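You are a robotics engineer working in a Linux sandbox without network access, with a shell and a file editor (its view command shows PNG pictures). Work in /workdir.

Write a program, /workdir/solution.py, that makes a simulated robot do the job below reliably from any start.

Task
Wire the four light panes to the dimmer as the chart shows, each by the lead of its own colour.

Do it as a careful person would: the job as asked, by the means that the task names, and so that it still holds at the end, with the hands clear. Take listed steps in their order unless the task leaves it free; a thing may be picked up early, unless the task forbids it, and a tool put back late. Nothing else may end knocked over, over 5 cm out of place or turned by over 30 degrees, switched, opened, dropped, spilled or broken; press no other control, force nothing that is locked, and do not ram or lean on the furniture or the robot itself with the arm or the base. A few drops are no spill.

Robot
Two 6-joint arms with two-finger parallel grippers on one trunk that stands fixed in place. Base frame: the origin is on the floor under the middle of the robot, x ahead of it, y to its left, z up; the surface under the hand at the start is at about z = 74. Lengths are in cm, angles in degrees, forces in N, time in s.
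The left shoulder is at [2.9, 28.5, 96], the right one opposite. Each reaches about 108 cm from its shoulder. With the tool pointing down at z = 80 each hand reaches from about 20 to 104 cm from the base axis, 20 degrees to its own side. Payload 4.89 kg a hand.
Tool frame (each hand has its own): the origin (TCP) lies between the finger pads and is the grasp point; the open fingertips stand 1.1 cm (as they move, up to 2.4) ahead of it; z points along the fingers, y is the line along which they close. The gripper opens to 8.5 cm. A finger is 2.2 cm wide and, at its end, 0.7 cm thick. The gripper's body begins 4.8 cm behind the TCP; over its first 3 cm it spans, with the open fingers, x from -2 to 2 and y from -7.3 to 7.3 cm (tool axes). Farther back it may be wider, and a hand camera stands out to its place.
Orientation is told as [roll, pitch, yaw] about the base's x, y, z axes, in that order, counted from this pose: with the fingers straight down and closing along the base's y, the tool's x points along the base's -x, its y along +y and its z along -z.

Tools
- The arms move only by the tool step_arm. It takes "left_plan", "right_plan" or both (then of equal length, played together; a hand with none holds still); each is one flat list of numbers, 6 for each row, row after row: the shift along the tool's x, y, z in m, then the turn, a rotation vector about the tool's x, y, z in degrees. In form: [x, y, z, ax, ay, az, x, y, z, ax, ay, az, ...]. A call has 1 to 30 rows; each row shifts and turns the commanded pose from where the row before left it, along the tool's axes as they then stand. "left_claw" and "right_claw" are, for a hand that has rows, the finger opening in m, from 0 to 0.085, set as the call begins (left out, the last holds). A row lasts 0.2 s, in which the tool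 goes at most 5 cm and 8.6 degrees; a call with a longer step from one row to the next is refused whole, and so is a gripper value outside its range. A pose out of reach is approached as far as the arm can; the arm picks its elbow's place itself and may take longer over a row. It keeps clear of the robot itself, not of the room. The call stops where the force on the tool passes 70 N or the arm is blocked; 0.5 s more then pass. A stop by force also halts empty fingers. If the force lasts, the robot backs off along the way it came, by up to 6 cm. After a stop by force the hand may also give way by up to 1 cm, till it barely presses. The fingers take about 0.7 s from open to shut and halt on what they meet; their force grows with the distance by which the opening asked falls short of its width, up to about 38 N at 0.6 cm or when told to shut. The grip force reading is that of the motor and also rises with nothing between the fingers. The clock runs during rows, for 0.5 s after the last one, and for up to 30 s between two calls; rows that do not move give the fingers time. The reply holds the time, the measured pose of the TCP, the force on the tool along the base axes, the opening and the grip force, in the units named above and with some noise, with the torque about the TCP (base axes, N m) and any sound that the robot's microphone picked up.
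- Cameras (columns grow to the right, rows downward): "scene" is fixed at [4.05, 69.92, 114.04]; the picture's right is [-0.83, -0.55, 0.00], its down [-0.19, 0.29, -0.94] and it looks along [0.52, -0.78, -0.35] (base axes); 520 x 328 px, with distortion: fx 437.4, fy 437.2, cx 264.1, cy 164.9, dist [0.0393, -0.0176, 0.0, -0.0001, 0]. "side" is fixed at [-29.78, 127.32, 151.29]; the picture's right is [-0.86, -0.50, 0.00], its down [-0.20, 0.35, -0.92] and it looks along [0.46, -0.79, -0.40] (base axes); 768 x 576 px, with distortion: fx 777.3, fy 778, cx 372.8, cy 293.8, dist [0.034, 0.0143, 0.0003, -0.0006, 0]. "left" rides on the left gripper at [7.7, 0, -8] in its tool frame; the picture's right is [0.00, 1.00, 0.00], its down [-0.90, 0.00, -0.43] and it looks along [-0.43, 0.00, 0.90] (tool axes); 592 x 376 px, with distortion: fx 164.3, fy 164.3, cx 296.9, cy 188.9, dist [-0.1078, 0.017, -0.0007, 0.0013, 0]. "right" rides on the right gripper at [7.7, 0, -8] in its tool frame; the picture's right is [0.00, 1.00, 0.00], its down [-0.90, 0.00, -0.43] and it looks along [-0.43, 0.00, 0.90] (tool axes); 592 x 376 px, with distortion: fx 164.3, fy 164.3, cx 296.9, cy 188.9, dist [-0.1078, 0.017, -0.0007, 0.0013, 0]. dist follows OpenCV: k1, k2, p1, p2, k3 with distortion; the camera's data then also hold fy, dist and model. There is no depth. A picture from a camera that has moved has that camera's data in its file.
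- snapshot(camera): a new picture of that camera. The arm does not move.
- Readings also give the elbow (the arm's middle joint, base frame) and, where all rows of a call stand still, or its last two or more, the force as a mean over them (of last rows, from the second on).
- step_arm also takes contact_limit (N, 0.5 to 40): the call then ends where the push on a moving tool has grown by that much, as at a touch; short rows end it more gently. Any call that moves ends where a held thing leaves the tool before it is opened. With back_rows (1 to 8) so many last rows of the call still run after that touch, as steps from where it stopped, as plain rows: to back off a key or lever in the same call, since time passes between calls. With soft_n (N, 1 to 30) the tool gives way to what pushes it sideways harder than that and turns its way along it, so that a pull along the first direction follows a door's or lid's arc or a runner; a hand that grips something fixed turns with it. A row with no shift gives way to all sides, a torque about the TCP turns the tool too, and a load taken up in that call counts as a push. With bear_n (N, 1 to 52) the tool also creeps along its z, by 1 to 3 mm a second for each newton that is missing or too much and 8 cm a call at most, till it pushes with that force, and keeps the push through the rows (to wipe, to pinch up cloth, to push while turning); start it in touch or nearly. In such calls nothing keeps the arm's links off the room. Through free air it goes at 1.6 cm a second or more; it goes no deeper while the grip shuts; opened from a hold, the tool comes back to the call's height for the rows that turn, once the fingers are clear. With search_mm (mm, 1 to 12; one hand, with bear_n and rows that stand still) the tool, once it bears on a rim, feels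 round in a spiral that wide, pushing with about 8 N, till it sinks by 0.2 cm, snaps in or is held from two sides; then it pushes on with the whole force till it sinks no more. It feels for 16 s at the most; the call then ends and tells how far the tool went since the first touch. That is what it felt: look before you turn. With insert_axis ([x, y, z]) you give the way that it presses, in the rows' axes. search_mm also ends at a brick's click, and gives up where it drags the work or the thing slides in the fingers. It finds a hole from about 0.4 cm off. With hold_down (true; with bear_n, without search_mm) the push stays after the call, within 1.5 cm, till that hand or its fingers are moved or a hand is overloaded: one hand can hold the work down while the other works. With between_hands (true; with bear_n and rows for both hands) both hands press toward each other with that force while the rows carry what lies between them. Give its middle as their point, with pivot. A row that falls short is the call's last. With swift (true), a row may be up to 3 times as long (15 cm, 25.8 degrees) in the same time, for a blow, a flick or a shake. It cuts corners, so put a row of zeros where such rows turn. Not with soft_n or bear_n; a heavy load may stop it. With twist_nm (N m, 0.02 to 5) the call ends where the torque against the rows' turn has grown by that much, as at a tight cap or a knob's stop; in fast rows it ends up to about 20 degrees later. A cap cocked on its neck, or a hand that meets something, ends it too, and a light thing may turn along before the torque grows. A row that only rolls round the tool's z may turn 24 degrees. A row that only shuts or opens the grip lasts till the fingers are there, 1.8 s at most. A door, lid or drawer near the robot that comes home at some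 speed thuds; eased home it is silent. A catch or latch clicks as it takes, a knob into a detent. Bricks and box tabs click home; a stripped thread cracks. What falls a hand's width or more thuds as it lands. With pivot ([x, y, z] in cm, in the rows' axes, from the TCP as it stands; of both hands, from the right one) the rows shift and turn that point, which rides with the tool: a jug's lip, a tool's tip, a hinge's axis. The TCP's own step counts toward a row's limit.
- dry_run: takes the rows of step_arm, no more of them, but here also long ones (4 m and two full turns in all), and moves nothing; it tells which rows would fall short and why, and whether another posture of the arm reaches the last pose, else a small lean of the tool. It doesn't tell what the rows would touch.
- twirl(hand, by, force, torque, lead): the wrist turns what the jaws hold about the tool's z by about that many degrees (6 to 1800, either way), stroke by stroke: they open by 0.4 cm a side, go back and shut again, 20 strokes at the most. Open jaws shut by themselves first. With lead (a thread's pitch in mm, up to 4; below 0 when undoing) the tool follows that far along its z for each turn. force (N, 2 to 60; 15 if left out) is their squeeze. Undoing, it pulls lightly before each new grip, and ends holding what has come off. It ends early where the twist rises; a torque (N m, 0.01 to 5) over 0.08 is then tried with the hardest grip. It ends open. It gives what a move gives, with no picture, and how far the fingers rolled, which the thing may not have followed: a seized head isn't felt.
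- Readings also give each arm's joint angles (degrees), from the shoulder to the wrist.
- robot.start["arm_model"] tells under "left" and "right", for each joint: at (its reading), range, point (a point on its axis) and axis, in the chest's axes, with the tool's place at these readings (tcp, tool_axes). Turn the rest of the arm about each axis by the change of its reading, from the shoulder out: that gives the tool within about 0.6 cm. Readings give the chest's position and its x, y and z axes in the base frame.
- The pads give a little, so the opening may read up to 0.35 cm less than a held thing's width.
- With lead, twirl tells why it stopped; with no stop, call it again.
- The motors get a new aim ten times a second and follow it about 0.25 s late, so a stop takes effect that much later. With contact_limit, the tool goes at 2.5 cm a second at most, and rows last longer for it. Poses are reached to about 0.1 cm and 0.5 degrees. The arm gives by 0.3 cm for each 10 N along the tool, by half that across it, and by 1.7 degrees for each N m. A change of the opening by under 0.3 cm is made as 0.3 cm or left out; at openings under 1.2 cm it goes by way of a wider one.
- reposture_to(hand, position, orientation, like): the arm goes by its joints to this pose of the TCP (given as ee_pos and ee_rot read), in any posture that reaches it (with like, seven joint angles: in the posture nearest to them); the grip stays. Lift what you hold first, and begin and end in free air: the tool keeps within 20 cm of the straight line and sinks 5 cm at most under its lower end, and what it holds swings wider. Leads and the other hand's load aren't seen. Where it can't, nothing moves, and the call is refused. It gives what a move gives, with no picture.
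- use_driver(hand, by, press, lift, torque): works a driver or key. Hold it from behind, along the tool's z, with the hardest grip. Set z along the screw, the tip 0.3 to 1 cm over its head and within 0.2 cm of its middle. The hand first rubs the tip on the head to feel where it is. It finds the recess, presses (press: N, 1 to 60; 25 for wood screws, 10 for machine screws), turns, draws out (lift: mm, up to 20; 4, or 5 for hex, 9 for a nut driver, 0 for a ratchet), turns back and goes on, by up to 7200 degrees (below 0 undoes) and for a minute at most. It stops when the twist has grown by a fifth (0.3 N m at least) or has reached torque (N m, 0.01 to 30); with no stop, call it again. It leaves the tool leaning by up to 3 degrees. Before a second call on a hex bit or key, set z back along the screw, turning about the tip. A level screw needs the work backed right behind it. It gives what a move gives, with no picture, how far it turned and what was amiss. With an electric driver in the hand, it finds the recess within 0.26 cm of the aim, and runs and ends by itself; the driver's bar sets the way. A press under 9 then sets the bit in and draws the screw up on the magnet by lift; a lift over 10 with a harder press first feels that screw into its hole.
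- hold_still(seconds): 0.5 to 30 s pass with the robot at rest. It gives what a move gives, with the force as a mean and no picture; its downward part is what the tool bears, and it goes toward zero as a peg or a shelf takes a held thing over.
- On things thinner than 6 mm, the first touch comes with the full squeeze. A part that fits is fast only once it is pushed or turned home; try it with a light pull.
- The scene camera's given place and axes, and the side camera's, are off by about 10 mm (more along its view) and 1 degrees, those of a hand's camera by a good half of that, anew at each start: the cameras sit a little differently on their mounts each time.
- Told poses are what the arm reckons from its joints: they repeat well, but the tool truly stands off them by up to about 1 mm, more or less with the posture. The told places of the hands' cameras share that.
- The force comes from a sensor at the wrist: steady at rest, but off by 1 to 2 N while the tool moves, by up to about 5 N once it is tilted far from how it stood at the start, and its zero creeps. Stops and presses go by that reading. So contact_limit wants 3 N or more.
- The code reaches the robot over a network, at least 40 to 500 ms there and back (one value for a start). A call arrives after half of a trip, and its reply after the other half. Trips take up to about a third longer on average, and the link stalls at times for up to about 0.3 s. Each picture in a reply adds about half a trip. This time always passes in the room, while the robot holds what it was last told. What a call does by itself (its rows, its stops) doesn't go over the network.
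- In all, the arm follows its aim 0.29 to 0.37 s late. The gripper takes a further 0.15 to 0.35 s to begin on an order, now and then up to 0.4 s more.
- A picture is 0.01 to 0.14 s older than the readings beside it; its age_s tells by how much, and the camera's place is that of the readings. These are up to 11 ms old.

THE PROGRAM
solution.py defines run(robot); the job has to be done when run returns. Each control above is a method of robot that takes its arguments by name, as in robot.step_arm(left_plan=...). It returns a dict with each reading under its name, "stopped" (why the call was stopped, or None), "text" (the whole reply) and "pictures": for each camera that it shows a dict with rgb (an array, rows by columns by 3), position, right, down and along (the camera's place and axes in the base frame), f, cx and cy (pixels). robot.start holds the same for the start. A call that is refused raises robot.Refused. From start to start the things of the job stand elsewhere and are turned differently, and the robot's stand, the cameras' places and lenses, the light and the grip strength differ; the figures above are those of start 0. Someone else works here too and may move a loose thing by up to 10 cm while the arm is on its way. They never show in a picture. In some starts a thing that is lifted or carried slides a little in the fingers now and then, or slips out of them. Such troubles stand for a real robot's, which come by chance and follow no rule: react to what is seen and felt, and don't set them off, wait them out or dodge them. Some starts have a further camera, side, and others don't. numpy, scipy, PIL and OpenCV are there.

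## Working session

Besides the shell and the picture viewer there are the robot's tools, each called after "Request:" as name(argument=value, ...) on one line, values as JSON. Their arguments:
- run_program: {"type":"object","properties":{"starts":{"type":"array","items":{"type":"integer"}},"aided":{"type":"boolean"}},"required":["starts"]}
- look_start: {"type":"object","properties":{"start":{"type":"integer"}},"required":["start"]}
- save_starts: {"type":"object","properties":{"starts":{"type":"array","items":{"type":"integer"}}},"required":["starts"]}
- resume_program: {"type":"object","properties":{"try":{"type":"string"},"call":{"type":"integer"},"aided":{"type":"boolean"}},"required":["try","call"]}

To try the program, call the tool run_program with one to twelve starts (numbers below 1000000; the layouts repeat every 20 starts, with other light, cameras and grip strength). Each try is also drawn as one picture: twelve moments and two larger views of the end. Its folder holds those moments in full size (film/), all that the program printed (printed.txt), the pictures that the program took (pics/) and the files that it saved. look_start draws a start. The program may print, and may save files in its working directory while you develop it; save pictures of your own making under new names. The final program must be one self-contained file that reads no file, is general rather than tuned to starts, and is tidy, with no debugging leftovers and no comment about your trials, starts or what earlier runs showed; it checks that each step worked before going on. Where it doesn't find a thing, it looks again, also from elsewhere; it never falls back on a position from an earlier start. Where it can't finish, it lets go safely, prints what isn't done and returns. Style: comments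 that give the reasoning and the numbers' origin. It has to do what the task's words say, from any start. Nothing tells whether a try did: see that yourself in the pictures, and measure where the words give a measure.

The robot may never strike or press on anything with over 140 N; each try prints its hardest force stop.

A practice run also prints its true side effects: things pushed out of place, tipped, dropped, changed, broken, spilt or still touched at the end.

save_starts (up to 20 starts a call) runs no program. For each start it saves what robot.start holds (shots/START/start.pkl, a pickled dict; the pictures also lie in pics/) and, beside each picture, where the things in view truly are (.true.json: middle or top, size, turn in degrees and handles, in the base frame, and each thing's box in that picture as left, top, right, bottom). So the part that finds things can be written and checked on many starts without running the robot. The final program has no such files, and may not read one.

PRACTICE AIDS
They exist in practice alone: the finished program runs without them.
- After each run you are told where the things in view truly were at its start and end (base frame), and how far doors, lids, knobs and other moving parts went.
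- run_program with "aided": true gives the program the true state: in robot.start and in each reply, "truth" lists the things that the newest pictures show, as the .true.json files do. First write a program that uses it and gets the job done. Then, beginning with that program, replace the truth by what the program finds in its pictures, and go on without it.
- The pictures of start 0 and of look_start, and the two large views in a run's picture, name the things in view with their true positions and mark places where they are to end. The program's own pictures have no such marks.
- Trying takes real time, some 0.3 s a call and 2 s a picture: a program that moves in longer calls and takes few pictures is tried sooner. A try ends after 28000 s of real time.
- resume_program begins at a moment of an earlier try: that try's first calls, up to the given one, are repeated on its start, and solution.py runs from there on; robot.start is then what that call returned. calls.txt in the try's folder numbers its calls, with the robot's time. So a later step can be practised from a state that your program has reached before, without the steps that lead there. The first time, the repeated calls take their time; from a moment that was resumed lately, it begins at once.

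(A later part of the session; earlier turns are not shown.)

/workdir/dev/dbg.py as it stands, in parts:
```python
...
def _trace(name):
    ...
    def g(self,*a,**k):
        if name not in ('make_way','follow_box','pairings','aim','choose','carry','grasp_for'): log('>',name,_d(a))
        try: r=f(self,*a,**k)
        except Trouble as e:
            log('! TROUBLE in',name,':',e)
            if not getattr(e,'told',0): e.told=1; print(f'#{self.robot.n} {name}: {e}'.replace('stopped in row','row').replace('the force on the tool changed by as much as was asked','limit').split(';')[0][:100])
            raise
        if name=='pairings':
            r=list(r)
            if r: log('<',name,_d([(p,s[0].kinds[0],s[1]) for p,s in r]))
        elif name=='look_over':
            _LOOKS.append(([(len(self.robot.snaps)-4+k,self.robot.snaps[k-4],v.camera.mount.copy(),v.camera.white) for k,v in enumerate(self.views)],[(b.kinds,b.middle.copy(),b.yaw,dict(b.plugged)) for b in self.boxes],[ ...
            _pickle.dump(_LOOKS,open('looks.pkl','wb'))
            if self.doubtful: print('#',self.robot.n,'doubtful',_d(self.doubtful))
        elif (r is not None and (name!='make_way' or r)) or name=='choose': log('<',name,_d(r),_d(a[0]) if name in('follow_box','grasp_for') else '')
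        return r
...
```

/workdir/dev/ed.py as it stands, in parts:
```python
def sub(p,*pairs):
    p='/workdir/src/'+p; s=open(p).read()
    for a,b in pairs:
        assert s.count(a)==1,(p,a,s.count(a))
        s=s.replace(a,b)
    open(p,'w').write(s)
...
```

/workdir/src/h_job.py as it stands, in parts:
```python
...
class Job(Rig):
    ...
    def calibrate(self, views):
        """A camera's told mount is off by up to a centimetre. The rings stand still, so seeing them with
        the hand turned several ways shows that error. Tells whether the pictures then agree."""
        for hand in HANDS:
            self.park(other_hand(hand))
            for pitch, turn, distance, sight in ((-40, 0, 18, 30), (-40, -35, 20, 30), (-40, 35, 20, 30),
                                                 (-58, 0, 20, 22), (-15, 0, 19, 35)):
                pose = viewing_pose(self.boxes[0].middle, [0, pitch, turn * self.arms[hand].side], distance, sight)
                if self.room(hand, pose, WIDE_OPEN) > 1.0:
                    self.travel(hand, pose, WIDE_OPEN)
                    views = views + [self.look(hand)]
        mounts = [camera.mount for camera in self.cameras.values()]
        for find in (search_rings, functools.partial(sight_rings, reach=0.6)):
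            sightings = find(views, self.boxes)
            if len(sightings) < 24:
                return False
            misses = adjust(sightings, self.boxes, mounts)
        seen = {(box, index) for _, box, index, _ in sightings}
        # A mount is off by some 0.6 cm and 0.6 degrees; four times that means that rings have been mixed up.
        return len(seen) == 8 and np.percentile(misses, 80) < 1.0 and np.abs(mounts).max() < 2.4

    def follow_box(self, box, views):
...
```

```bash
cd /workdir && grep -n "TROUBLE in [a-z_]* \|^< choose\|heard\|^> draw_out\|^> press_again\|^> lift" runs/050_start274/log.txt | cut -c1-150 | awk 'NR<62' | sed 's/\[0,0,[-0-9]*\] o2.2//; s/TROUBLE in//' | cut -c1-120; echo; tail -n 150 runs/050_start274/log.txt | grep "TROUBLE in [a-z_]* \|^< choose\|heard\|^> draw_out\|^> press_again\|^> lift\|follow" | cut -c1-140
```

```text
53:> draw_out (Box(red [55.74,-23.54,78.31] 4.1 []) green [55.6,-26.8,74.2])
62:> lift_screen (right Box(red [55.74,-23.54,78.31] 4.1 []) [62.03,-23.08,93.84][0,0,-86])
94:< choose Grasp(left red [50.13,1.35] h-81 s0.96 to=('red', 0) [50.09,1.59,76.47] ) 
137:  #105 t212/210 L 2r [54.09,-18.43,80.03] [-0.1,-1.4,3.5] F[-9.5,0.4,0.0] g1.08   heard: snap rF[9,-3,44]
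159:< choose Grasp(left red [56.66,1.04] h0 s0.97 to=('white', 0) [56.41,1.04,76.47] ) 
200:  #149 t291/285 L 3r [58.33,6.96,80.04] [-11.9,1.2,3.2] F[-7.7,0.5,-1.0] g1.08   heard: snap rF[12,3,45]
221:< choose Grasp(left amber [40.69,1.90] h-90 s0.89 to=None [40.69,2.90,76.47] [0,0,65] o2.8) 
259:< choose Grasp(left amber [40.57,7.30] h-123 s0.88 to=None [41.12,8.14,76.47] ) 
297:< choose Grasp(right amber [44.58,11.06] h-124 s0.95 to=('green', 1) [44.72,11.26,76.47] ) 
340:  #231 t460/453 R 3r [59.50,18.48,80.11] [0.2,-0.2,2.2] F[-10.2,-1.6,0.5] g1.08   heard: snap lF[10,1,46]
361:< choose Grasp(right amber [35.96,1.86] h-99 s0.94 to=('white', 3) [36.00,2.11,76.47] ) 
405:  #278 t549/560 R 4r [59.27,-6.92,80.09] [-10.1,1.0,3.2] F[-11.3,-0.9,-2.2] g1.08   heard: snap lF[10,-5,46]
425:< choose Grasp(right blue [37.61,-15.08] h86 s0.98 to=('red', 1) [37.59,-15.33,76.47] ) 
467:  #323 t631/636 R 3r [54.72,-28.65,80.14] [-0.2,0.1,3.1] F[-9.4,-1.1,1.3] g1.08   heard: snap lF[6,-2,44]
487:< choose Grasp(right blue [32.84,-14.82] h86 s0.97 to=('white', 2) [32.82,-15.07,76.47] ) 
526:  #365 t710/716 R 3r [58.62,-3.06,80.05] [12.2,-0.2,3.3] F[-9.9,-2.4,2.3] g1.08   heard: snap lF[10,-2,45]
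545:< choose Grasp(left green [35.68,-7.73] h-111 s0.93 to=('white', 1) [35.76,-7.50,76.47] ) 
586:  #409 t792/812 L 2r [58.37,2.35,80.04] [-11.9,-1.4,3.7] F[-9.9,0.5,0.4] g1.08   heard: snap rF[7,-0,45]
603:< choose None 
618:!  carry : a cord holds the hand back
636:< choose None 
651:!  carry : a cord holds the hand back
669:< choose None 
684:!  carry : a cord holds the hand back
702:< choose None 
717:!  carry : a cord holds the hand back
735:< choose None 
750:!  carry : a cord holds the hand back
768:< choose None 
783:!  carry : a cord holds the hand back
801:< choose None 
816:!  carry : a cord holds the hand back
834:< choose None 
850:!  carry : a cord holds the hand back
868:< choose None 
883:!  carry : a cord holds the hand back
901:< choose None 
916:!  carry : a cord holds the hand back
934:< choose None 
949:!  carry : a cord holds the hand back
967:< choose None 
982:!  carry : a cord holds the hand back
1000:< choose None 
1015:!  carry : a cord holds the hand back
1033:< choose None 
1048:!  carry : a cord holds the hand back
1066:< choose None 
1081:!  carry : a cord holds the hand back
1099:< choose None 
1114:!  carry : a cord holds the hand back
1132:< choose None 
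1147:!  carry : a cord holds the hand back
1165:< choose None 
1180:!  carry : a cord holds the hand back
1198:< choose None 
1213:!  carry : a cord holds the hand back
1231:< choose None 
1246:!  carry : a cord holds the hand back
1264:< choose None 
1279:!  carry : a cord holds the hand back
1297:< choose None 

! TROUBLE in carry : a cord holds the hand back
< follow_box True Box(white [60.07,-0.32,78.26] 3.6 [0, 3, 2, 1])
< follow_box True Box(red [55.81,-23.45,78.26] 3.3 [0, 1])
< follow_box True Box(green [60.68,23.57,78.27] 2.3 [1])
< choose Grasp(left green [29.76,12.23] h166 s0.96 to=('green', 0) [30.00,12.17,76.47] [0,0,-194] o2.2) 
< follow_box False Box(green [60.68,23.57,78.27] 2.3 [1])
< follow_box True Box(green [60.81,23.58,78.27] 2.4 [1])
  #2069 t4376/4279 L 3r [58.95,28.73,79.94] [-0.1,2.8,2.6] F[-6.6,-0.5,-0.1] g1.08   heard: snap rF[5,1,44]
< follow_box True Box(white [60.06,-0.31,78.26] 3.5 [0, 3, 2, 1])
< follow_box True Box(red [55.85,-23.45,78.26] 3.3 [0, 1])
< follow_box True Box(green [60.75,23.61,78.27] 2.3 [1, 0])
```

```bash
cd /workdir && PYTHONPATH=dev python - <<'E'
from ed import *
sub('h_job.py',("if len(sightings) < 24:","if len(sightings) < 12:"),
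("""        # A mount is off by some 0.6 cm and 0.6 degrees; four times that means that rings have been mixed up.
        return len(seen) == 8 and np.percentile(misses, 80) < 1.0 and np.abs(mounts).max() < 2.4
""","""        # A mount is off by some 0.6 cm and 0.6 degrees; five times that means that rings have been mixed up.
        return len(seen) == 8 and len(misses) > 30 and np.percentile(misses, 80) < 1.0 and np.abs(mounts).max() < 3.0
"""))
E
sed -n 603,656p runs/050_start274/log.txt | grep -v "haul_in\|follow\|claw': 0.085\|snap" | cut -c1-150; python dev/pic.py 050_start274 1.3 2 376 421 422 440 1985 2040
```

```text
< choose None 
> take (Grasp(left green [27.89,6.55] h175 s0.00 to=None [31.88,6.20,76.47] [0,0,-5] o4.4 CORD))
  #422 t814/829 R 11r [35.93,-37.98,117.95] [0.0,0.2,-0.2] F[-0.2,-1.0,-0.1] g2.24 {'right_claw': 0.022} 
  #423 t816/830 L 8r [31.89,6.19,84.89] [0.2,0.0,-4.7] F[0.5,-0.6,0.8] g4.36 {'left_claw': 0.044} 
  #424 t820/832 L 3r [31.87,6.22,77.31] [0.2,0.1,-5.2] F[0.9,-0.9,1.1] g4.36 {'cl': 6} 
  #425 t822/832 L 5r [31.87,6.18,76.48] [-0.3,-0.2,-5.2] F[1.2,-0.9,0.6] g4.36 {'cl': 4} 
  #426 t823/834 L 1r [31.87,6.18,76.48] [-0.3,-0.2,-5.2] F[1.0,-0.6,1.3] g0.2 {'left_claw': 0.0} 
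> put_down (fn)
  #427 t829/845 L 21r [31.96,6.20,83.65] [-0.3,-0.2,-5.2] F[4.3,-1.8,-0.6] g0.2 {'cl': 4.5} STOP row 5 (left hand): limit
  #428 t832/850 L 3r [31.80,6.18,78.26] [-0.3,-0.2,-5.2] F[1.1,-0.9,1.1] g0.2 {'cl': 10} 
! TROUBLE in carry : a cord holds the hand back
  #429 t833/852 L 2r [31.81,6.18,77.60] [0.2,0.0,-5.2] F[0.5,-0.8,1.0] g0.2 {'cl': 4.5} 
  #430 t835/855 L 6r [31.80,6.18,76.60] [0.2,0.0,-5.2] F[1.0,-0.8,1.4] g0.2 {'cl': 4} 
  #431 t837/857 L 1r [31.80,6.18,76.60] [0.2,0.0,-5.2] F[0.3,-0.7,1.1] g4.4 {'left_claw': 0.044} 
  #432 t838/858 L 3r [31.78,6.28,84.99] [0.1,0.0,-5.2] F[0.0,-1.0,-0.1] g4.4  
> look_over ((47 14 24))
< choose None 
> take (Grasp(right green [27.88,5.90] h180 s0.00 to=None [31.88,5.90,76.86] [0,0,0] o4.4 CORD))
  #441 t854/869 L 11r [36.06,38.01,118.02] [0.1,0.0,-0.4] F[0.2,-0.9,0.6] g2.24 {'left_claw': 0.022} 
  #442 t857/870 R 10r [31.91,5.99,85.43] [0.2,0.1,-0.1] F[0.1,-1.5,0.0] g4.44 {'right_claw': 0.044} 
  #443 t861/872 R 3r [31.94,5.87,77.64] [0.2,0.1,-0.1] F[-0.1,-1.3,-0.7] g4.44 {'cl': 6} 
  #444 t863/873 R 4r [31.91,5.92,76.84] [-0.3,-0.1,-0.1] F[0.0,-0.9,-0.2] g4.44 {'cl': 4} 
  #445 t864/874 R 1r [31.90,5.91,76.84] [-0.3,-0.1,-0.1] F[0.0,-0.5,0.0] g0.2 {'right_claw': 0.0} 
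> put_down (fn)
  #446 t870/886 R 9r [31.99,5.84,83.97] [-0.3,-0.1,-0.1] F[3.5,-2.3,-1.3] g0.2 {'cl': 4.5} STOP row 5 (right hand): limit
  #447 t873/891 R 3r [31.81,5.96,78.44] [-0.3,-0.1,-0.1] F[-0.6,-1.1,0.4] g0.2 {'cl': 10} 
! TROUBLE in carry : a cord holds the hand back
  #448 t874/893 R 2r [31.81,5.96,78.01] [-0.3,-0.1,-0.1] F[0.1,-1.2,-0.7] g0.2 {'cl': 4.5} 
  #449 t876/895 R 6r [31.81,5.95,77.00] [0.2,0.1,-0.1] F[1.4,-0.9,-0.4] g0.2 {'cl': 4} 
  #450 t878/898 R 1r [31.81,5.95,77.01] [0.2,0.1,-0.1] F[0.9,-0.4,-0.8] g4.4 {'right_claw': 0.044} 
  #451 t879/899 R 2r [31.74,5.93,85.01] [0.2,0.1,-0.1] F[0.1,-1.0,-1.6] g4.4  
```

View /tmp/a.png

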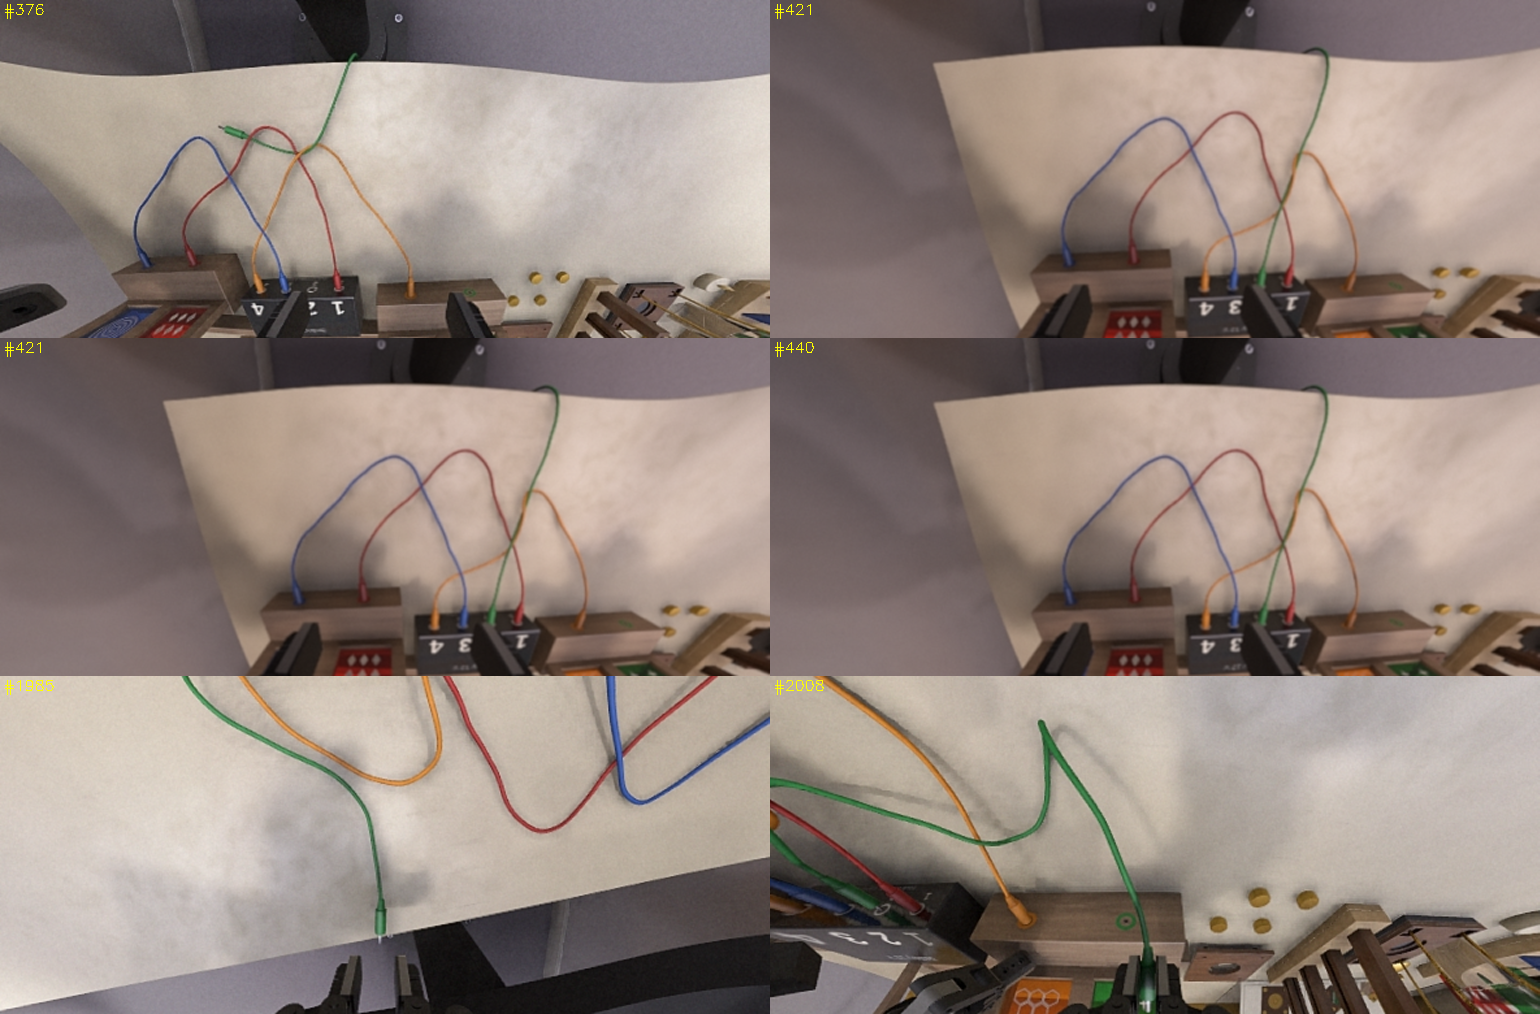

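```bash
cd /workdir && ls && wc -l src/*.py && cat dev/mk.sh && cat src/h_job.py
```

```text
__pycache__
dev
pics
runs
shots
solution.py
src
src_v1
src_v2
src_v3
src_v4
src_v5
src_v6
src_v7
start0
survey
   47 src/a_head.py
   84 src/b_view.py
  191 src/c_rings.py
  257 src/d_plugs.py
  133 src/e_arm.py
  117 src/f_rig.py
  189 src/g_plan.py
  677 src/h_job.py
 1695 total
#!/bin/bash
# mk.sh [extra files]: builds solution.py from src, with dev files appended
cd /workdir; cat src/[a-x]_*.py "$@" > solution.py; python -m py_compile solution.py


# ---------------------------------------------------------------- the job

WIDE_OPEN = 8.5     # the fingers then hide the least of a picture
FEW_CORDS = 0.6     # less cord than this (cm) under the fingers is only blur from nearby
EDGE_MARGIN = 4.0   # a plug's middle from the table's edge: its length to the pin's tip, and the edge's doubt
GENTLE_PULL = 4.5   # above the noise of a moving hand's force reading, below the 7 N at which a box slides

# How the pin is tried: (left, up, droop). The hole takes it from 0.2 cm off, so steps of 0.27 leave no gaps; up and
# down come first, as that is how a plug shifts between the pads. A cord may also have lifted the plug's rear until
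# the pin met the table, at 14 degrees; such a plug only goes in with the hand tipped forward by as much.
PROBES = [(0, 0, 0), (0, 0.27, 0), (0, 0, 14), (0, -0.27, 0), (0, 0, 7),
          (0.23, 0.14, 0), (-0.23, -0.14, 0), (-0.23, 0.14, 0), (0.23, -0.14, 0),
          (0.2, 0.1, 14), (-0.2, 0.1, 14), (0, -0.54, 0), (0, 0.54, 0)]
FREE_PIN = 0.66     # a pin that lies in line gets 0.7 to 0.95 cm deep under a light push; one that binds, less

# A pin that binds in its socket is rocked by these (pitch, yaw, push). A plug may sit 8 degrees askew between the
# pads, but past a pitch of 3 the hand would meet a screen's frame. A plug latches at 12 to 17 N and may slide
# between the pads from 18 N on, so more than that is tried last.
ROCKING = [(pitch, yaw, 16.5) for pitch, yaw in ((-1.5, 0), (1.5, 0), (0, -1.5), (0, 1.5), (-3, 0), (3, 0),
                                                 (-5.5, 0), (0, -2.5), (0, 2.5), (-8, 0))]
ROCKING += [(pitch, yaw, push) for push in (19.0, 22.0) for pitch, yaw in ((3, 0), (-7, 0), (0, -2), (0, 2), (-7, 0))]

# From where the table is pictured (x, distance from the middle, height); the later ones when a plug is not found.
OVERVIEWS = [(47, 14, 24), (38, 9, 22), (50, 26, 28), (55, 9, 28), (38, 26, 26)]


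class Job(Rig):
    def __init__(self, robot):
        super().__init__(robot)
        self.wanted = []        # (box, socket index, colour) for all eight sockets
        self.doubtful = []      # (box, socket index) where a plug sits that may not be latched
        self.views = []         # the latest pictures: two of the boxes' fronts, then two from above
        self.plugs = {}         # the loose plugs in them, by colour
        self.held = None        # the grasp, while a plug is in a hand
        self.pull = GENTLE_PULL     # how hard that hand may pull at the cord; 0 once the cord has held it back
        self.holder = None      # the hand that presses on a box
        self.lifter = None      # the hand that holds a screen up
        self.shifts = 0         # how often a screen has been moved out of the way
        self.unchecked = []     # (box, colour) for each try that is left to draw a lead from under a box
        self.tried = []         # the grasps that did not end in a socket, so that they are not simply repeated
        self.freed = None       # the colour of the plug that was last laid free
        self.covered = set()    # the colours of which a plug looked clear from afar but not from near
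        self.edge = None        # the x of the table's near edge
        self.setbacks = collections.Counter()       # failed steps, by the lead's colour

    # ---- looking

    def station(self, hand, x, y, z, pitch=0):
        """A pose on this hand's side of the dimmer (before that is found: of the robot's middle)."""
        middle = self.boxes[0].middle[1] if self.boxes else 0.0
        return Pose([x, middle + self.arms[hand].side * y, TABLE_Z + z], [0, pitch, 0])

    def look_with_both(self, x, y, z, pitch=0):
        """Both hands go to like places on their own sides and take a picture."""
        def goal(hand):
            # Near its shoulder a hand cannot tip as far forward, and near a box it has to stay higher.
            poses = [self.station(hand, x, y, z + higher, pitch * share)
                     for higher in (0, 5, 10) for share in (1.0, 0.8, 0.6)]
            return next((pose for pose in poses if self.room(hand, pose, WIDE_OPEN) > 1.0), poses[0])

        # The hand that is farther over to the other side makes way first, unless the other hems it in.
        order = sorted(HANDS, key=lambda hand: self.arms[hand].side * (self.pose(hand).place - goal(hand).place)[1])
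        for hand in order if self.route(order[0], goal(order[0]), WIDE_OPEN) else order[::-1]:
            self.travel(hand, goal(hand), WIDE_OPEN)
        return [self.look(hand) for hand in HANDS]

    def park(self, hand):
        """The fingers stay a little open: shutting as they set off, they might catch an arching cord."""
        if not self.pose(hand).is_near(self.arms[hand].parked, 1.0):
            self.travel(hand, self.arms[hand].parked, OPENING)

    def survey(self):
        """Find the boxes, calibrate both cameras on their rings, and read the chart."""
        self.move({hand: [self.pose(hand).at_height(max(self.pose(hand).place[2], OVER_SCREENS_Z + 3))] for hand in HANDS})
        from_above = self.look_with_both(44, 14, 28)    # a camera's first picture tells it the table's colour
        for x, y in ((41, 12), (36, 16), (44, 9), (32, 12)):
            self.boxes = []
            for camera in self.cameras.values():
                camera.mount[:] = 0.0
            # A screen's rings are faint from the side, so the hands also look from farther out.
            views = self.look_with_both(x, y + 16, 17, -40) + self.look_with_both(x, y, 17, -40)
            self.boxes = find_boxes(views) or []
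            if self.boxes and self.calibrate(views):
                break
        else:
            raise Trouble("the dimmer and the screens were not found")
        self.edge = np.mean([near_edge(view) for view in from_above])
        for hand, x, y, z in (("left", 46, 14, 32), ("right", 46, 14, 32), ("left", 52, 0, 36), ("right", 38, 0, 40)):
            self.park(other_hand(hand))
            self.travel(hand, self.station(hand, x, y, z, -70))
            order = read_chart(self.look(hand), self.boxes[0])
            if order:
                break
        else:
            raise Trouble("the chart could not be read")
        self.wanted = [(self.boxes[0], index, colour) for index, colour in enumerate(order)]
        self.wanted += [(box, index, colour) for box in self.boxes[1:] for index, colour in enumerate(box.kinds)]
        self.unchecked = [pair for pair in itertools.product(self.boxes, COLOURS) for _ in range(3)]

    def calibrate(self, views):
        """A camera's told mount is off by up to a centimetre. The rings stand still, so seeing them with
        the hand turned several ways shows that error. Tells whether the pictures then agree."""
        for hand in HANDS:
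            self.park(other_hand(hand))
            for pitch, turn, distance, sight in ((-40, 0, 18, 30), (-40, -35, 20, 30), (-40, 35, 20, 30),
                                                 (-58, 0, 20, 22), (-15, 0, 19, 35)):
                pose = viewing_pose(self.boxes[0].middle, [0, pitch, turn * self.arms[hand].side], distance, sight)
                if self.room(hand, pose, WIDE_OPEN) > 1.0:
                    self.travel(hand, pose, WIDE_OPEN)
                    views = views + [self.look(hand)]
        mounts = [camera.mount for camera in self.cameras.values()]
        for find in (search_rings, functools.partial(sight_rings, reach=0.6)):
            sightings = find(views, self.boxes)
            if len(sightings) < 12:
                return False
            misses = adjust(sightings, self.boxes, mounts)
        seen = {(box, index) for _, box, index, _ in sightings}
        # A mount is off by some 0.6 cm and 0.6 degrees; five times that means that rings have been mixed up.
        return len(seen) == 8 and len(misses) > 30 and np.percentile(misses, 80) < 1.0 and np.abs(mounts).max() < 3.0

    def follow_box(self, box, views):
        """Bring a box's pose up to date, as it may have been moved. Tells whether enough of its rings were seen."""
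        def evidence(placed):
            # A ring with a plug in it is easily mismatched where a cord crosses it, so it counts half.
            return sum(0.5 if index in box.plugged else 1.0 for _, _, index, _ in sight_rings(views, [placed], 1.5))

        score, found = max((search_box(view, box.kinds, box) for view in views), key=lambda result: result[0])
        found.plugged = box.plugged
        # The search is coarse, so it is heeded only if more rings show where it puts the box.
        best = max([box, found] if score > CLEAR_BOX else [box], key=evidence)
        if evidence(best) < 1:
            return False
        box.middle, box.yaw = best.middle, best.yaw
        adjust(sight_rings(views, [box], 1.5), [box], yaw_doubt=3.0)
        return True

    def look_over(self, overview):
        """Picture the boxes and the table, and check what is in each socket."""
        self.views = self.look_with_both(self.boxes[0].middle[0] - 16, 14, 17, -40)
        for box in self.boxes:
            self.follow_box(box, self.views)
        self.views += self.look_with_both(*overview)
        self.doubtful = []
        for box, index, colour in self.wanted:
            # A cord may hide a plug from one camera, or pass for one, so what is believed changes only if all agree.
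            seen = {plug_in_socket(view, box, index, colour) for view in self.views
                    if view.shows(view.project(box.at(-2.0, box.offsets[index])))}
            if index in box.plugged and seen == {False} and self.ring_shows(box, index):
                del box.plugged[index]
            elif index not in box.plugged and seen == {True} and not self.ring_shows(box, index):
                box.plugged[index] = colour
                self.doubtful.append((box, index))
        for colour in COLOURS:
            plugs = loose_plugs(self.views, colour, self.boxes) if self.open_sockets(colour) else []
            self.plugs[colour] = [plug for plug in plugs if plug.score > SURE_PLUG or self.among_leads(plug.middle)]

    def ring_shows(self, box, index):
        """Whether the socket looks empty from the front; from above, a plug may pass for the ring."""
        return any(match_ring(view, box.kinds[index], box.socket(index), box.yaw, 1.0) is not None
                   for view in self.views[:2])

    # ---- choosing

    def open_sockets(self, colour=None):
        return [(box, index) for box, index, wanted in self.wanted if index not in box.plugged and colour in (None, wanted)]

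    def among_leads(self, place):
        """Whether this place is in front of the row of boxes; other things stand beyond its ends."""
        return abs(place[1] - self.boxes[0].middle[1]) < 30

    def pairings(self, plugs, sockets):
        """Each of a lead's loose plugs with its socket. A lead lies as a U; its left end has to go to
        the socket on the left, or the cord gets a loop and is then barely long enough."""
        if len(plugs) == 2:
            left = unit(plugs[0].heading + 90) + unit(plugs[1].heading + 90)
            plugs = sorted(plugs, key=lambda plug: plug.middle @ left)
            sockets = sorted(sockets, key=lambda socket: socket[0].socket(socket[1])[1])
        return zip(plugs, sockets)

    def grasp_for(self, plug, socket):
        """The square grasp for that socket if the plug lies free; else one that serves to lay it free, or None."""
        square, choices = None, []
        if socket:
            cords = Cords(self.views, self.boxes, plug.middle, 7.0, plug)
            square, choices = square_grasp(self.arms, self.boxes, plug, socket), body_grasps(cords, plug)
            in_the_way = max(cords.under(plug.middle + 0.2 * unit(plug.heading), plug.heading, 1.7, OPENING / 2 + 0.7))
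            if square and in_the_way < FEW_CORDS and not any(map(square.is_like, self.tried)):
                return square
        choices = [*choices, *cord_grasps(Cords(self.views, self.boxes, plug.middle, 13.0), plug)]
        return cheapest_grasp(self.arms, self.boxes, choices, self.tried) or square

    def blind_grasp(self, plug):
        """A grasp on the body of a covered plug, for when its cord offers no hold either; or None."""
        cords = Cords(self.views, self.boxes, plug.middle, 7.0, plug)
        grasp = cheapest_grasp(self.arms, self.boxes, body_grasps(cords, plug), self.tried)
        if grasp:
            grasp.blind, grasp.gaps = True, (grasp.gaps[0], grasp.gaps[1] + 0.4)    # a cord may come along
        return grasp

    def choose(self, at_a_loss):
        """The next grasp, or None if no plug is seen that can be taken. Where a lead has too few plugs in
        plain view, what half fits a plug is taken for a covered one; when at a loss, whatever fits at all."""
        choices = []
        for colour, plugs in self.plugs.items():
            sockets = self.open_sockets(colour)
            bar = SURE_PLUG if colour in self.covered else CLEAR_PLUG
            clear = [plug for plug in plugs if plug.score > bar][:len(sockets)]
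            covered = [(plug, None) for plug in plugs[len(clear):] if plug.score > HALF_PLUG or at_a_loss]
            for plug, socket in [*self.pairings(clear, sockets), *covered[:2 * (len(clear) < len(sockets))]]:
                # Plugs near the boxes go first, before seated leads come to lie over them. A lead's end for the
                # screen goes before its other end, which opens the U; once begun, the lead is finished, and a
                # plug that has been laid free is taken at once. A lead that has given trouble waits, and
                # so does a plug that has been taken before and is still in the same place.
                rank = 3 * self.setbacks[colour] - plug.middle[0] / 2 - 3 * (len(sockets) == 1)
                rank += 2 * sum(last.plug.colour == colour and np.linalg.norm(last.plug.middle - plug.middle) < 3
                                for last in self.tried)
                if socket:
                    rank -= 3 * (not socket[0].is_dimmer)
                    rank -= 10 * (colour == self.freed)
                choices.append((rank + (0 if socket else 10 * (1 - plug.score)), plug, socket))
        choices.sort(key=lambda choice: choice[0])
        grasps = (self.grasp_for(plug, socket) for _, plug, socket in choices)
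        blind = (self.blind_grasp(plug) for _, plug, _ in choices if at_a_loss and plug.score > HALF_PLUG)
        return next(filter(None, itertools.chain(grasps, blind)), None)
< truncated lines 256-433 >
            self.park(helper)
        else:
            self.lift_screen(helper, box, pose)
            self.pull = GENTLE_PULL
            self.put_down(lambda spot: -np.linalg.norm(spot - place))       # the farther away, the more cord comes out
        return True

    def lift_screen(self, hand, screen, pose):
        """Take a screen by its frame and raise it by a few cords' thickness."""
        self.travel(hand, pose.at_height(OVER_SCREENS_Z), FRAME_OPENING)
        self.lifter = hand
        if self.move({hand: [pose]}, rest=1, contact_limit=5):
            raise Trouble("the screen's frame is not where it was expected")
        self.grip(hand, 0.0)
        if abs(self.gap(hand) - FRAME_THICKNESS) > 0.5:
            raise Trouble("the fingers did not take the screen's frame")
        # The foot's weight lies in front of the frame, so the foot swings back by some 0.15 cm; the hand makes up for that.
        self.move({hand: [pose.shifted(1.4 * UP - 0.15 * unit(screen.yaw))]}, step=0.3, rest=2)
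        if self.force(hand)[2] > -6:        # half of its weight
            raise Trouble("the screen did not come up")

    def make_way(self, box, index):
        """If a screen's frame leaves the hand no room at this socket, set the screen a little back and aside.
        Tells whether it did. Two such shifts in all keep it well within 5 cm of its place."""
        hand = plugging_hand(box, index)
        arm = self.arms[hand]
        way = way_in(arm, box, index, arm.side * max(ROLLS))
        for screen in self.boxes[1:]:
            if screen is not box and way is not None and room_to_boxes(way, [screen]) < 0.4 and self.shifts < 2:
                self.park(other_hand(hand))
                for pose in helping_poses(screen, None):
                    if self.room(hand, pose, FRAME_OPENING) > 0.4:
                        self.shifts += 1
                        self.lift_screen(hand, screen, pose)
                        away = 1.3 * unit(screen.yaw) + arm.side * 1.0 * unit(screen.yaw + 90)
                        self.move({hand: [self.pose(hand).shifted(away)]}, step=0.3, contact_limit=5)
                        return True
        return False

    def release_screen(self):
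        hand, self.lifter = self.lifter, None
        if self.gap(hand) < FRAME_OPENING - 1:
            self.move({hand: [self.pose(hand).at_height(TABLE_Z + FRAME_HEIGHT - 0.6)]}, step=0.2, contact_limit=5)
            self.grip(hand, FRAME_OPENING)
        self.move({hand: [self.pose(hand).at_height(OVER_SCREENS_Z)]}, step=1.5)

    # ---- plugging in

    def face_socket(self, box, index, distance):
        """Pictures of the socket by the hand that holds the plug, one after the other. The hand tips forward,
        which brings the box out from behind the fingers, and stands aside, or the cord would hide the ring."""
        hand = self.held.hand
        for aside in self.arms[hand].side * np.array([2.5, -2.5, 6.0]):
            for pitch, turn in itertools.product((-30, -20, -42), (0, 25, -25)):
                pose = viewing_pose(box.socket(index), [0, pitch, box.yaw + turn], distance, aside=aside)
                if self.room(hand, pose, OPENING) > 0.8 and self.route(hand, pose, 0.0):
                    self.carry(hand, pose)
                    yield self.look(hand)
                    break

    def hold_box(self, box, index):
        """The other hand presses the box onto the table with its shut fingertips, and leaves the push on.
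        Gives the roll that keeps the plugging hand clear of it."""
        hand = plugging_hand(box, index)
        hold = best_hold(self.arms, self.boxes, box, index, hand)
        if hold is None:
            raise Trouble("there is no room to hold the box")
        holder, (pose, roll) = other_hand(hand), hold
        self.travel(holder, pose.at_height(max(pose.place[2] + 3, TRAVEL_Z)), 0.0)
        self.holder = holder
        if self.move({holder: [pose.shifted(0.8 * UP)]}, contact_limit=6) \
                or not self.move({holder: [pose.shifted(-0.6 * UP)]}, step=0.2, contact_limit=4):
            raise Trouble("the box's top is not where it was expected")
        idle, press = self.force(holder), dict(bear_n=HOLD_FORCE, hold_down=True, insert_axis=(-pose.axes[2]).tolist())
        self.move({holder: []}, rest=5, **press)
        # As it bends, the arm also shoves the box on with 5 to 14 N, which would add to the plug's push.
        # So it is drawn back until it pulls against that push instead.
        shove = (self.force(holder) - idle - HOLD_PULL * unit(box.yaw)) * [1, 1, 0]
        self.move({holder: [self.pose(holder).shifted(ARM_GIVE * shove)]}, step=0.25, rest=3, **press)
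        if self.force(holder)[2] < 0.7 * HOLD_FORCE:
            raise Trouble("the hold did not build up")
        return roll

    def release_box(self):
        holder, self.holder = self.holder, None
        self.move({holder: [self.pose(holder).shifted(4.5 * UP)]}, step=1.5)

    def depth(self, box):
        """How deep the held plug's pin is behind the box's front."""
        pose = self.pose(self.held.hand)
        return (pose.place + pose.axes @ pin_tip(self.held.droop, self.held.lag) - box.middle) @ unit(box.yaw)

    def probe(self, box, index, roll, left, up, droop):
        """Push the held plug's pin lightly at the socket or beside it. Gives how deep it got."""
        held, inward = self.held, unit(box.yaw)
        held.droop = droop
        ready = plugging_pose(box, index, -0.55, roll, droop, held.lag).shifted(left * unit(box.yaw + 90) + up * UP)
        self.move({held.hand: [ready]}, step=0.5, contact_limit=12)
        self.settle(held.hand, ready)
        # A pin slides in with up to 7 N; on the box's front the push rises at once.
        self.move({held.hand: [ready.shifted(1.55 * inward)]}, step=0.12, contact_limit=11)
        if self.gap(held.hand) < held.gaps[0] / 2:
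            raise Trouble("the plug slipped out")
        return self.depth(box)

    def draw_back(self, box, clearance):
        """Draw the held plug straight back until its pin is this far from the box's front."""
        hand = self.held.hand
        self.move({hand: [self.pose(hand).shifted(-(self.depth(box) + clearance) * unit(box.yaw))]}, step=0.4)

    def find_hole(self, box, index, roll):
        """Feel for the socket with the held plug's pin, and leave the pin part way in."""
        held, depths = self.held, {}
        self.carry(held.hand, plugging_pose(box, index, -0.8, roll))
        for left, up, droop in PROBES:
            if not droop or self.room(held.hand, plugging_pose(box, index, 0.0, roll, droop), OPENING) > 0:
                depth = self.probe(box, index, roll, left, up, droop)
                if depth > FREE_PIN:
                    return
                self.draw_back(box, 0.6)
                depths[left, up, droop] = depth + held.lag
                # The least depth is that of the box's front. The arm gives by 0.1 cm; the rest is the plug's lag.
                held.lag = min(min(depths.values()) - 0.1, 0.3)
                if max(depths.values()) - held.lag > FREE_PIN:
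                    break
        # If the pin has at least been in the socket's mouth, it may yet be rocked in.
        if self.probe(box, index, roll, *max(depths, key=depths.get)) < 0.3:
            self.draw_back(box, 1.8)
            raise Trouble("the pin did not find the socket")

    def push_home(self, box, index, roll):
        """Push the plug on in small steps until its latch is heard, then let go with both hands."""
        hand, inward = self.held.hand, unit(box.yaw)
        droop, pitch, turn, rocking = self.held.droop, 0.0, 0.0, list(ROCKING)
        pin = pin_tip(droop, self.held.lag) + [0.5, 0.0, 0.0]       # the middle of its part in the socket
        for _ in range(45):
            if self.heard("snap") or not rocking or self.depth(box) > PIN_LENGTH + 0.8:
                break
            here, push = self.pose(hand), -self.force(hand) @ inward
            pitch, turn, wanted = rocking.pop(0) if push > 14.5 else (pitch, turn, 18.0)     # what has eased it is kept
            goal = Pose(here.place + here.axes @ pin, leaning(box.yaw + turn, roll, pitch - droop))
            # The arm gives by 0.05 cm for each newton at the pin. Yielding to the side also keeps the pin from binding.
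            shift = np.clip(0.05 * (wanted - push), -0.1, 0.17) * inward + 0.008 * (self.force(hand) + push * inward)
            if self.move({hand: [goal.shifted(shift - goal.axes @ pin)]}, step=0.1, rest=1):
                break
        if not self.heard("snap"):
            self.move({hand: []}, rest=5)       # the latch may still be creeping over
        if not self.heard("snap"):
            # The first move only takes the bend out of the arm.
            self.move({hand: [Pose(self.pose(hand).place - 1.2 * inward, leaning(box.yaw, roll, -droop))]}, step=0.2)
            self.draw_back(box, 1.8)
            raise Trouble("the plug did not latch")
        box.plugged[index], self.held = self.held.plug.colour, None
        self.grip(hand, OPENING)
        unbent = self.pose(hand).shifted(-0.8 * inward)     # or the pads would scrape up the box's front
        self.move({hand: [unbent, unbent.shifted(-2.5 * unbent.axes[:, 2])]}, step=1.0)
        self.release_box()
        self.move({hand: [self.pose(hand).shifted(2.3 * UP - 3 * inward)]})

    def plug_in(self, box, index):
        """Bring the held plug to its socket, have the other hand hold the box, and plug it in."""
        # With the camera 26 cm off, the hand is still clear of a box that has been moved 10 cm towards it.
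        if not any(self.follow_box(box, [view]) for view in self.face_socket(box, index, 26.0)):
            raise Trouble("the socket is not in view")
        roll = self.hold_box(box, index)
        # Only now does the box stand as it will for the push.
        for view in self.face_socket(box, index, 19.5):
            sightings = sight_rings([view], [box], 1.2)
            if any(seen == index for _, _, seen, _ in sightings):
                adjust(sightings, [box], yaw_doubt=1.5)
                break
        self.find_hole(box, index, roll)
        self.push_home(box, index, roll)

    def press_again(self, box, index):
        """Take a plug where it hangs in its socket, and latch it."""
        hand, colour = plugging_hand(box, index), box.plugged.pop(index)
        self.park(other_hand(hand))
        self.travel(hand, plugging_pose(box, index, -8.0).at_height(TRAVEL_Z + 3), OPENING)
        roll = self.hold_box(box, index)
        pose = plugging_pose(box, index, PIN_LENGTH - 0.9, roll)      # it stands out by 0.4 cm to its whole pin
        self.travel(hand, pose.shifted(-3 * pose.axes[:, 2]), OPENING)
        if self.move({hand: [pose]}, step=0.5, contact_limit=6):
            raise Trouble("something is in the way of the fingers")
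        below = box.at(-12.0, box.offsets[index], PLUG_RADIUS - SOCKET_HEIGHT)      # where to lay it if it has to come out
        self.shut_on(Grasp(Plug(colour, below, box.yaw, 1.0), hand, Pose([*below[:2], GRASP_Z], [0, 0, box.yaw])))
        self.push_home(box, index, roll)

    # ---- the whole

    def let_go(self):
        """Free the box and lay down the plug, whichever is in hand, and lift the fingers clear."""
        if self.lifter:
            self.release_screen()
        if self.holder:
            self.release_box()
        if self.held:
            with contextlib.suppress(Trouble):      # the plug has to go down even if the other hand cannot make room
                self.park(other_hand(self.held.hand))
            self.put_down()
        for hand in HANDS:
            if self.pose(hand).place[2] < TRAVEL_Z - 1:
                self.move({hand: [self.pose(hand).at_height(TRAVEL_Z)]})

    def wire(self):
        """Look, do the next thing, and look again, until every plug is seen in its socket."""
        misses = 0      # looks in a row that showed no plug to take
        colour = None   # of the lead in hand
        for _ in range(100):
            try:
                self.let_go()
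                if colour and not self.pull:        # its cord held the hand back, so it may yet be caught under a box
                    self.unchecked += [(box, colour) for box in self.boxes if colour not in box.plugged.values()]
                colour = None
                self.look_over(OVERVIEWS[misses % len(OVERVIEWS)])
                if self.free_a_lead():
                    continue
                if self.doubtful:
                    self.press_again(*self.doubtful[0])
                    continue
                if not self.open_sockets():
                    return
                grasp = self.choose(at_a_loss=misses >= 2)
                # A lead that hangs over the edge may slide off if it is only moved about.
                if not (grasp and grasp.socket) and any(map(self.haul_in, COLOURS)):
                    continue
                misses = 0 if grasp else misses + 1
                if grasp is None:
                    raise Trouble("no plug was found that can be taken")
                if grasp.socket and self.make_way(*grasp.socket):
                    continue
                colour = grasp.plug.colour
                self.take(grasp)
                if grasp.socket:
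                    self.plug_in(*grasp.socket)
                    self.tried.remove(grasp)
                else:
                    self.freed = colour
            except Trouble:
                self.setbacks[colour] += 1
                self.freed = None
                if sum(self.setbacks.values()) > 25:
                    raise
                self.stand_clear()
        raise Trouble("the leads could not be laid free")

    def stand_clear(self):
        """Let go of everything and take both hands up and away, as far as that can be done safely."""
        with contextlib.suppress(Trouble):
            self.let_go()
        # The hand that is farther over to the other side goes first; if the other is in its way, it tries again.
        for hand in 2 * sorted(HANDS, key=lambda hand: self.arms[hand].side * self.pose(hand).place[1]):
            with contextlib.suppress(Trouble):
                self.park(hand)

    def report(self):
        undone = [f"the {colour} lead in " + (f"dimmer socket {index + 1}" if box.is_dimmer else "its pane's socket")
                  for box, index, colour in self.wanted if index not in box.plugged or (box, index) in self.doubtful]
        if not self.wanted:
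            print("Not done: nothing has been wired.")
        else:
            print("Not done: " + "; ".join(undone) + "." if undone else "All four panes are wired as the chart shows.")


def run(robot):
    job = Job(robot)
    try:
        job.survey()
        job.wire()
    except Trouble as trouble:
        print("Giving up:", trouble)
    job.stand_clear()
    job.report()
```

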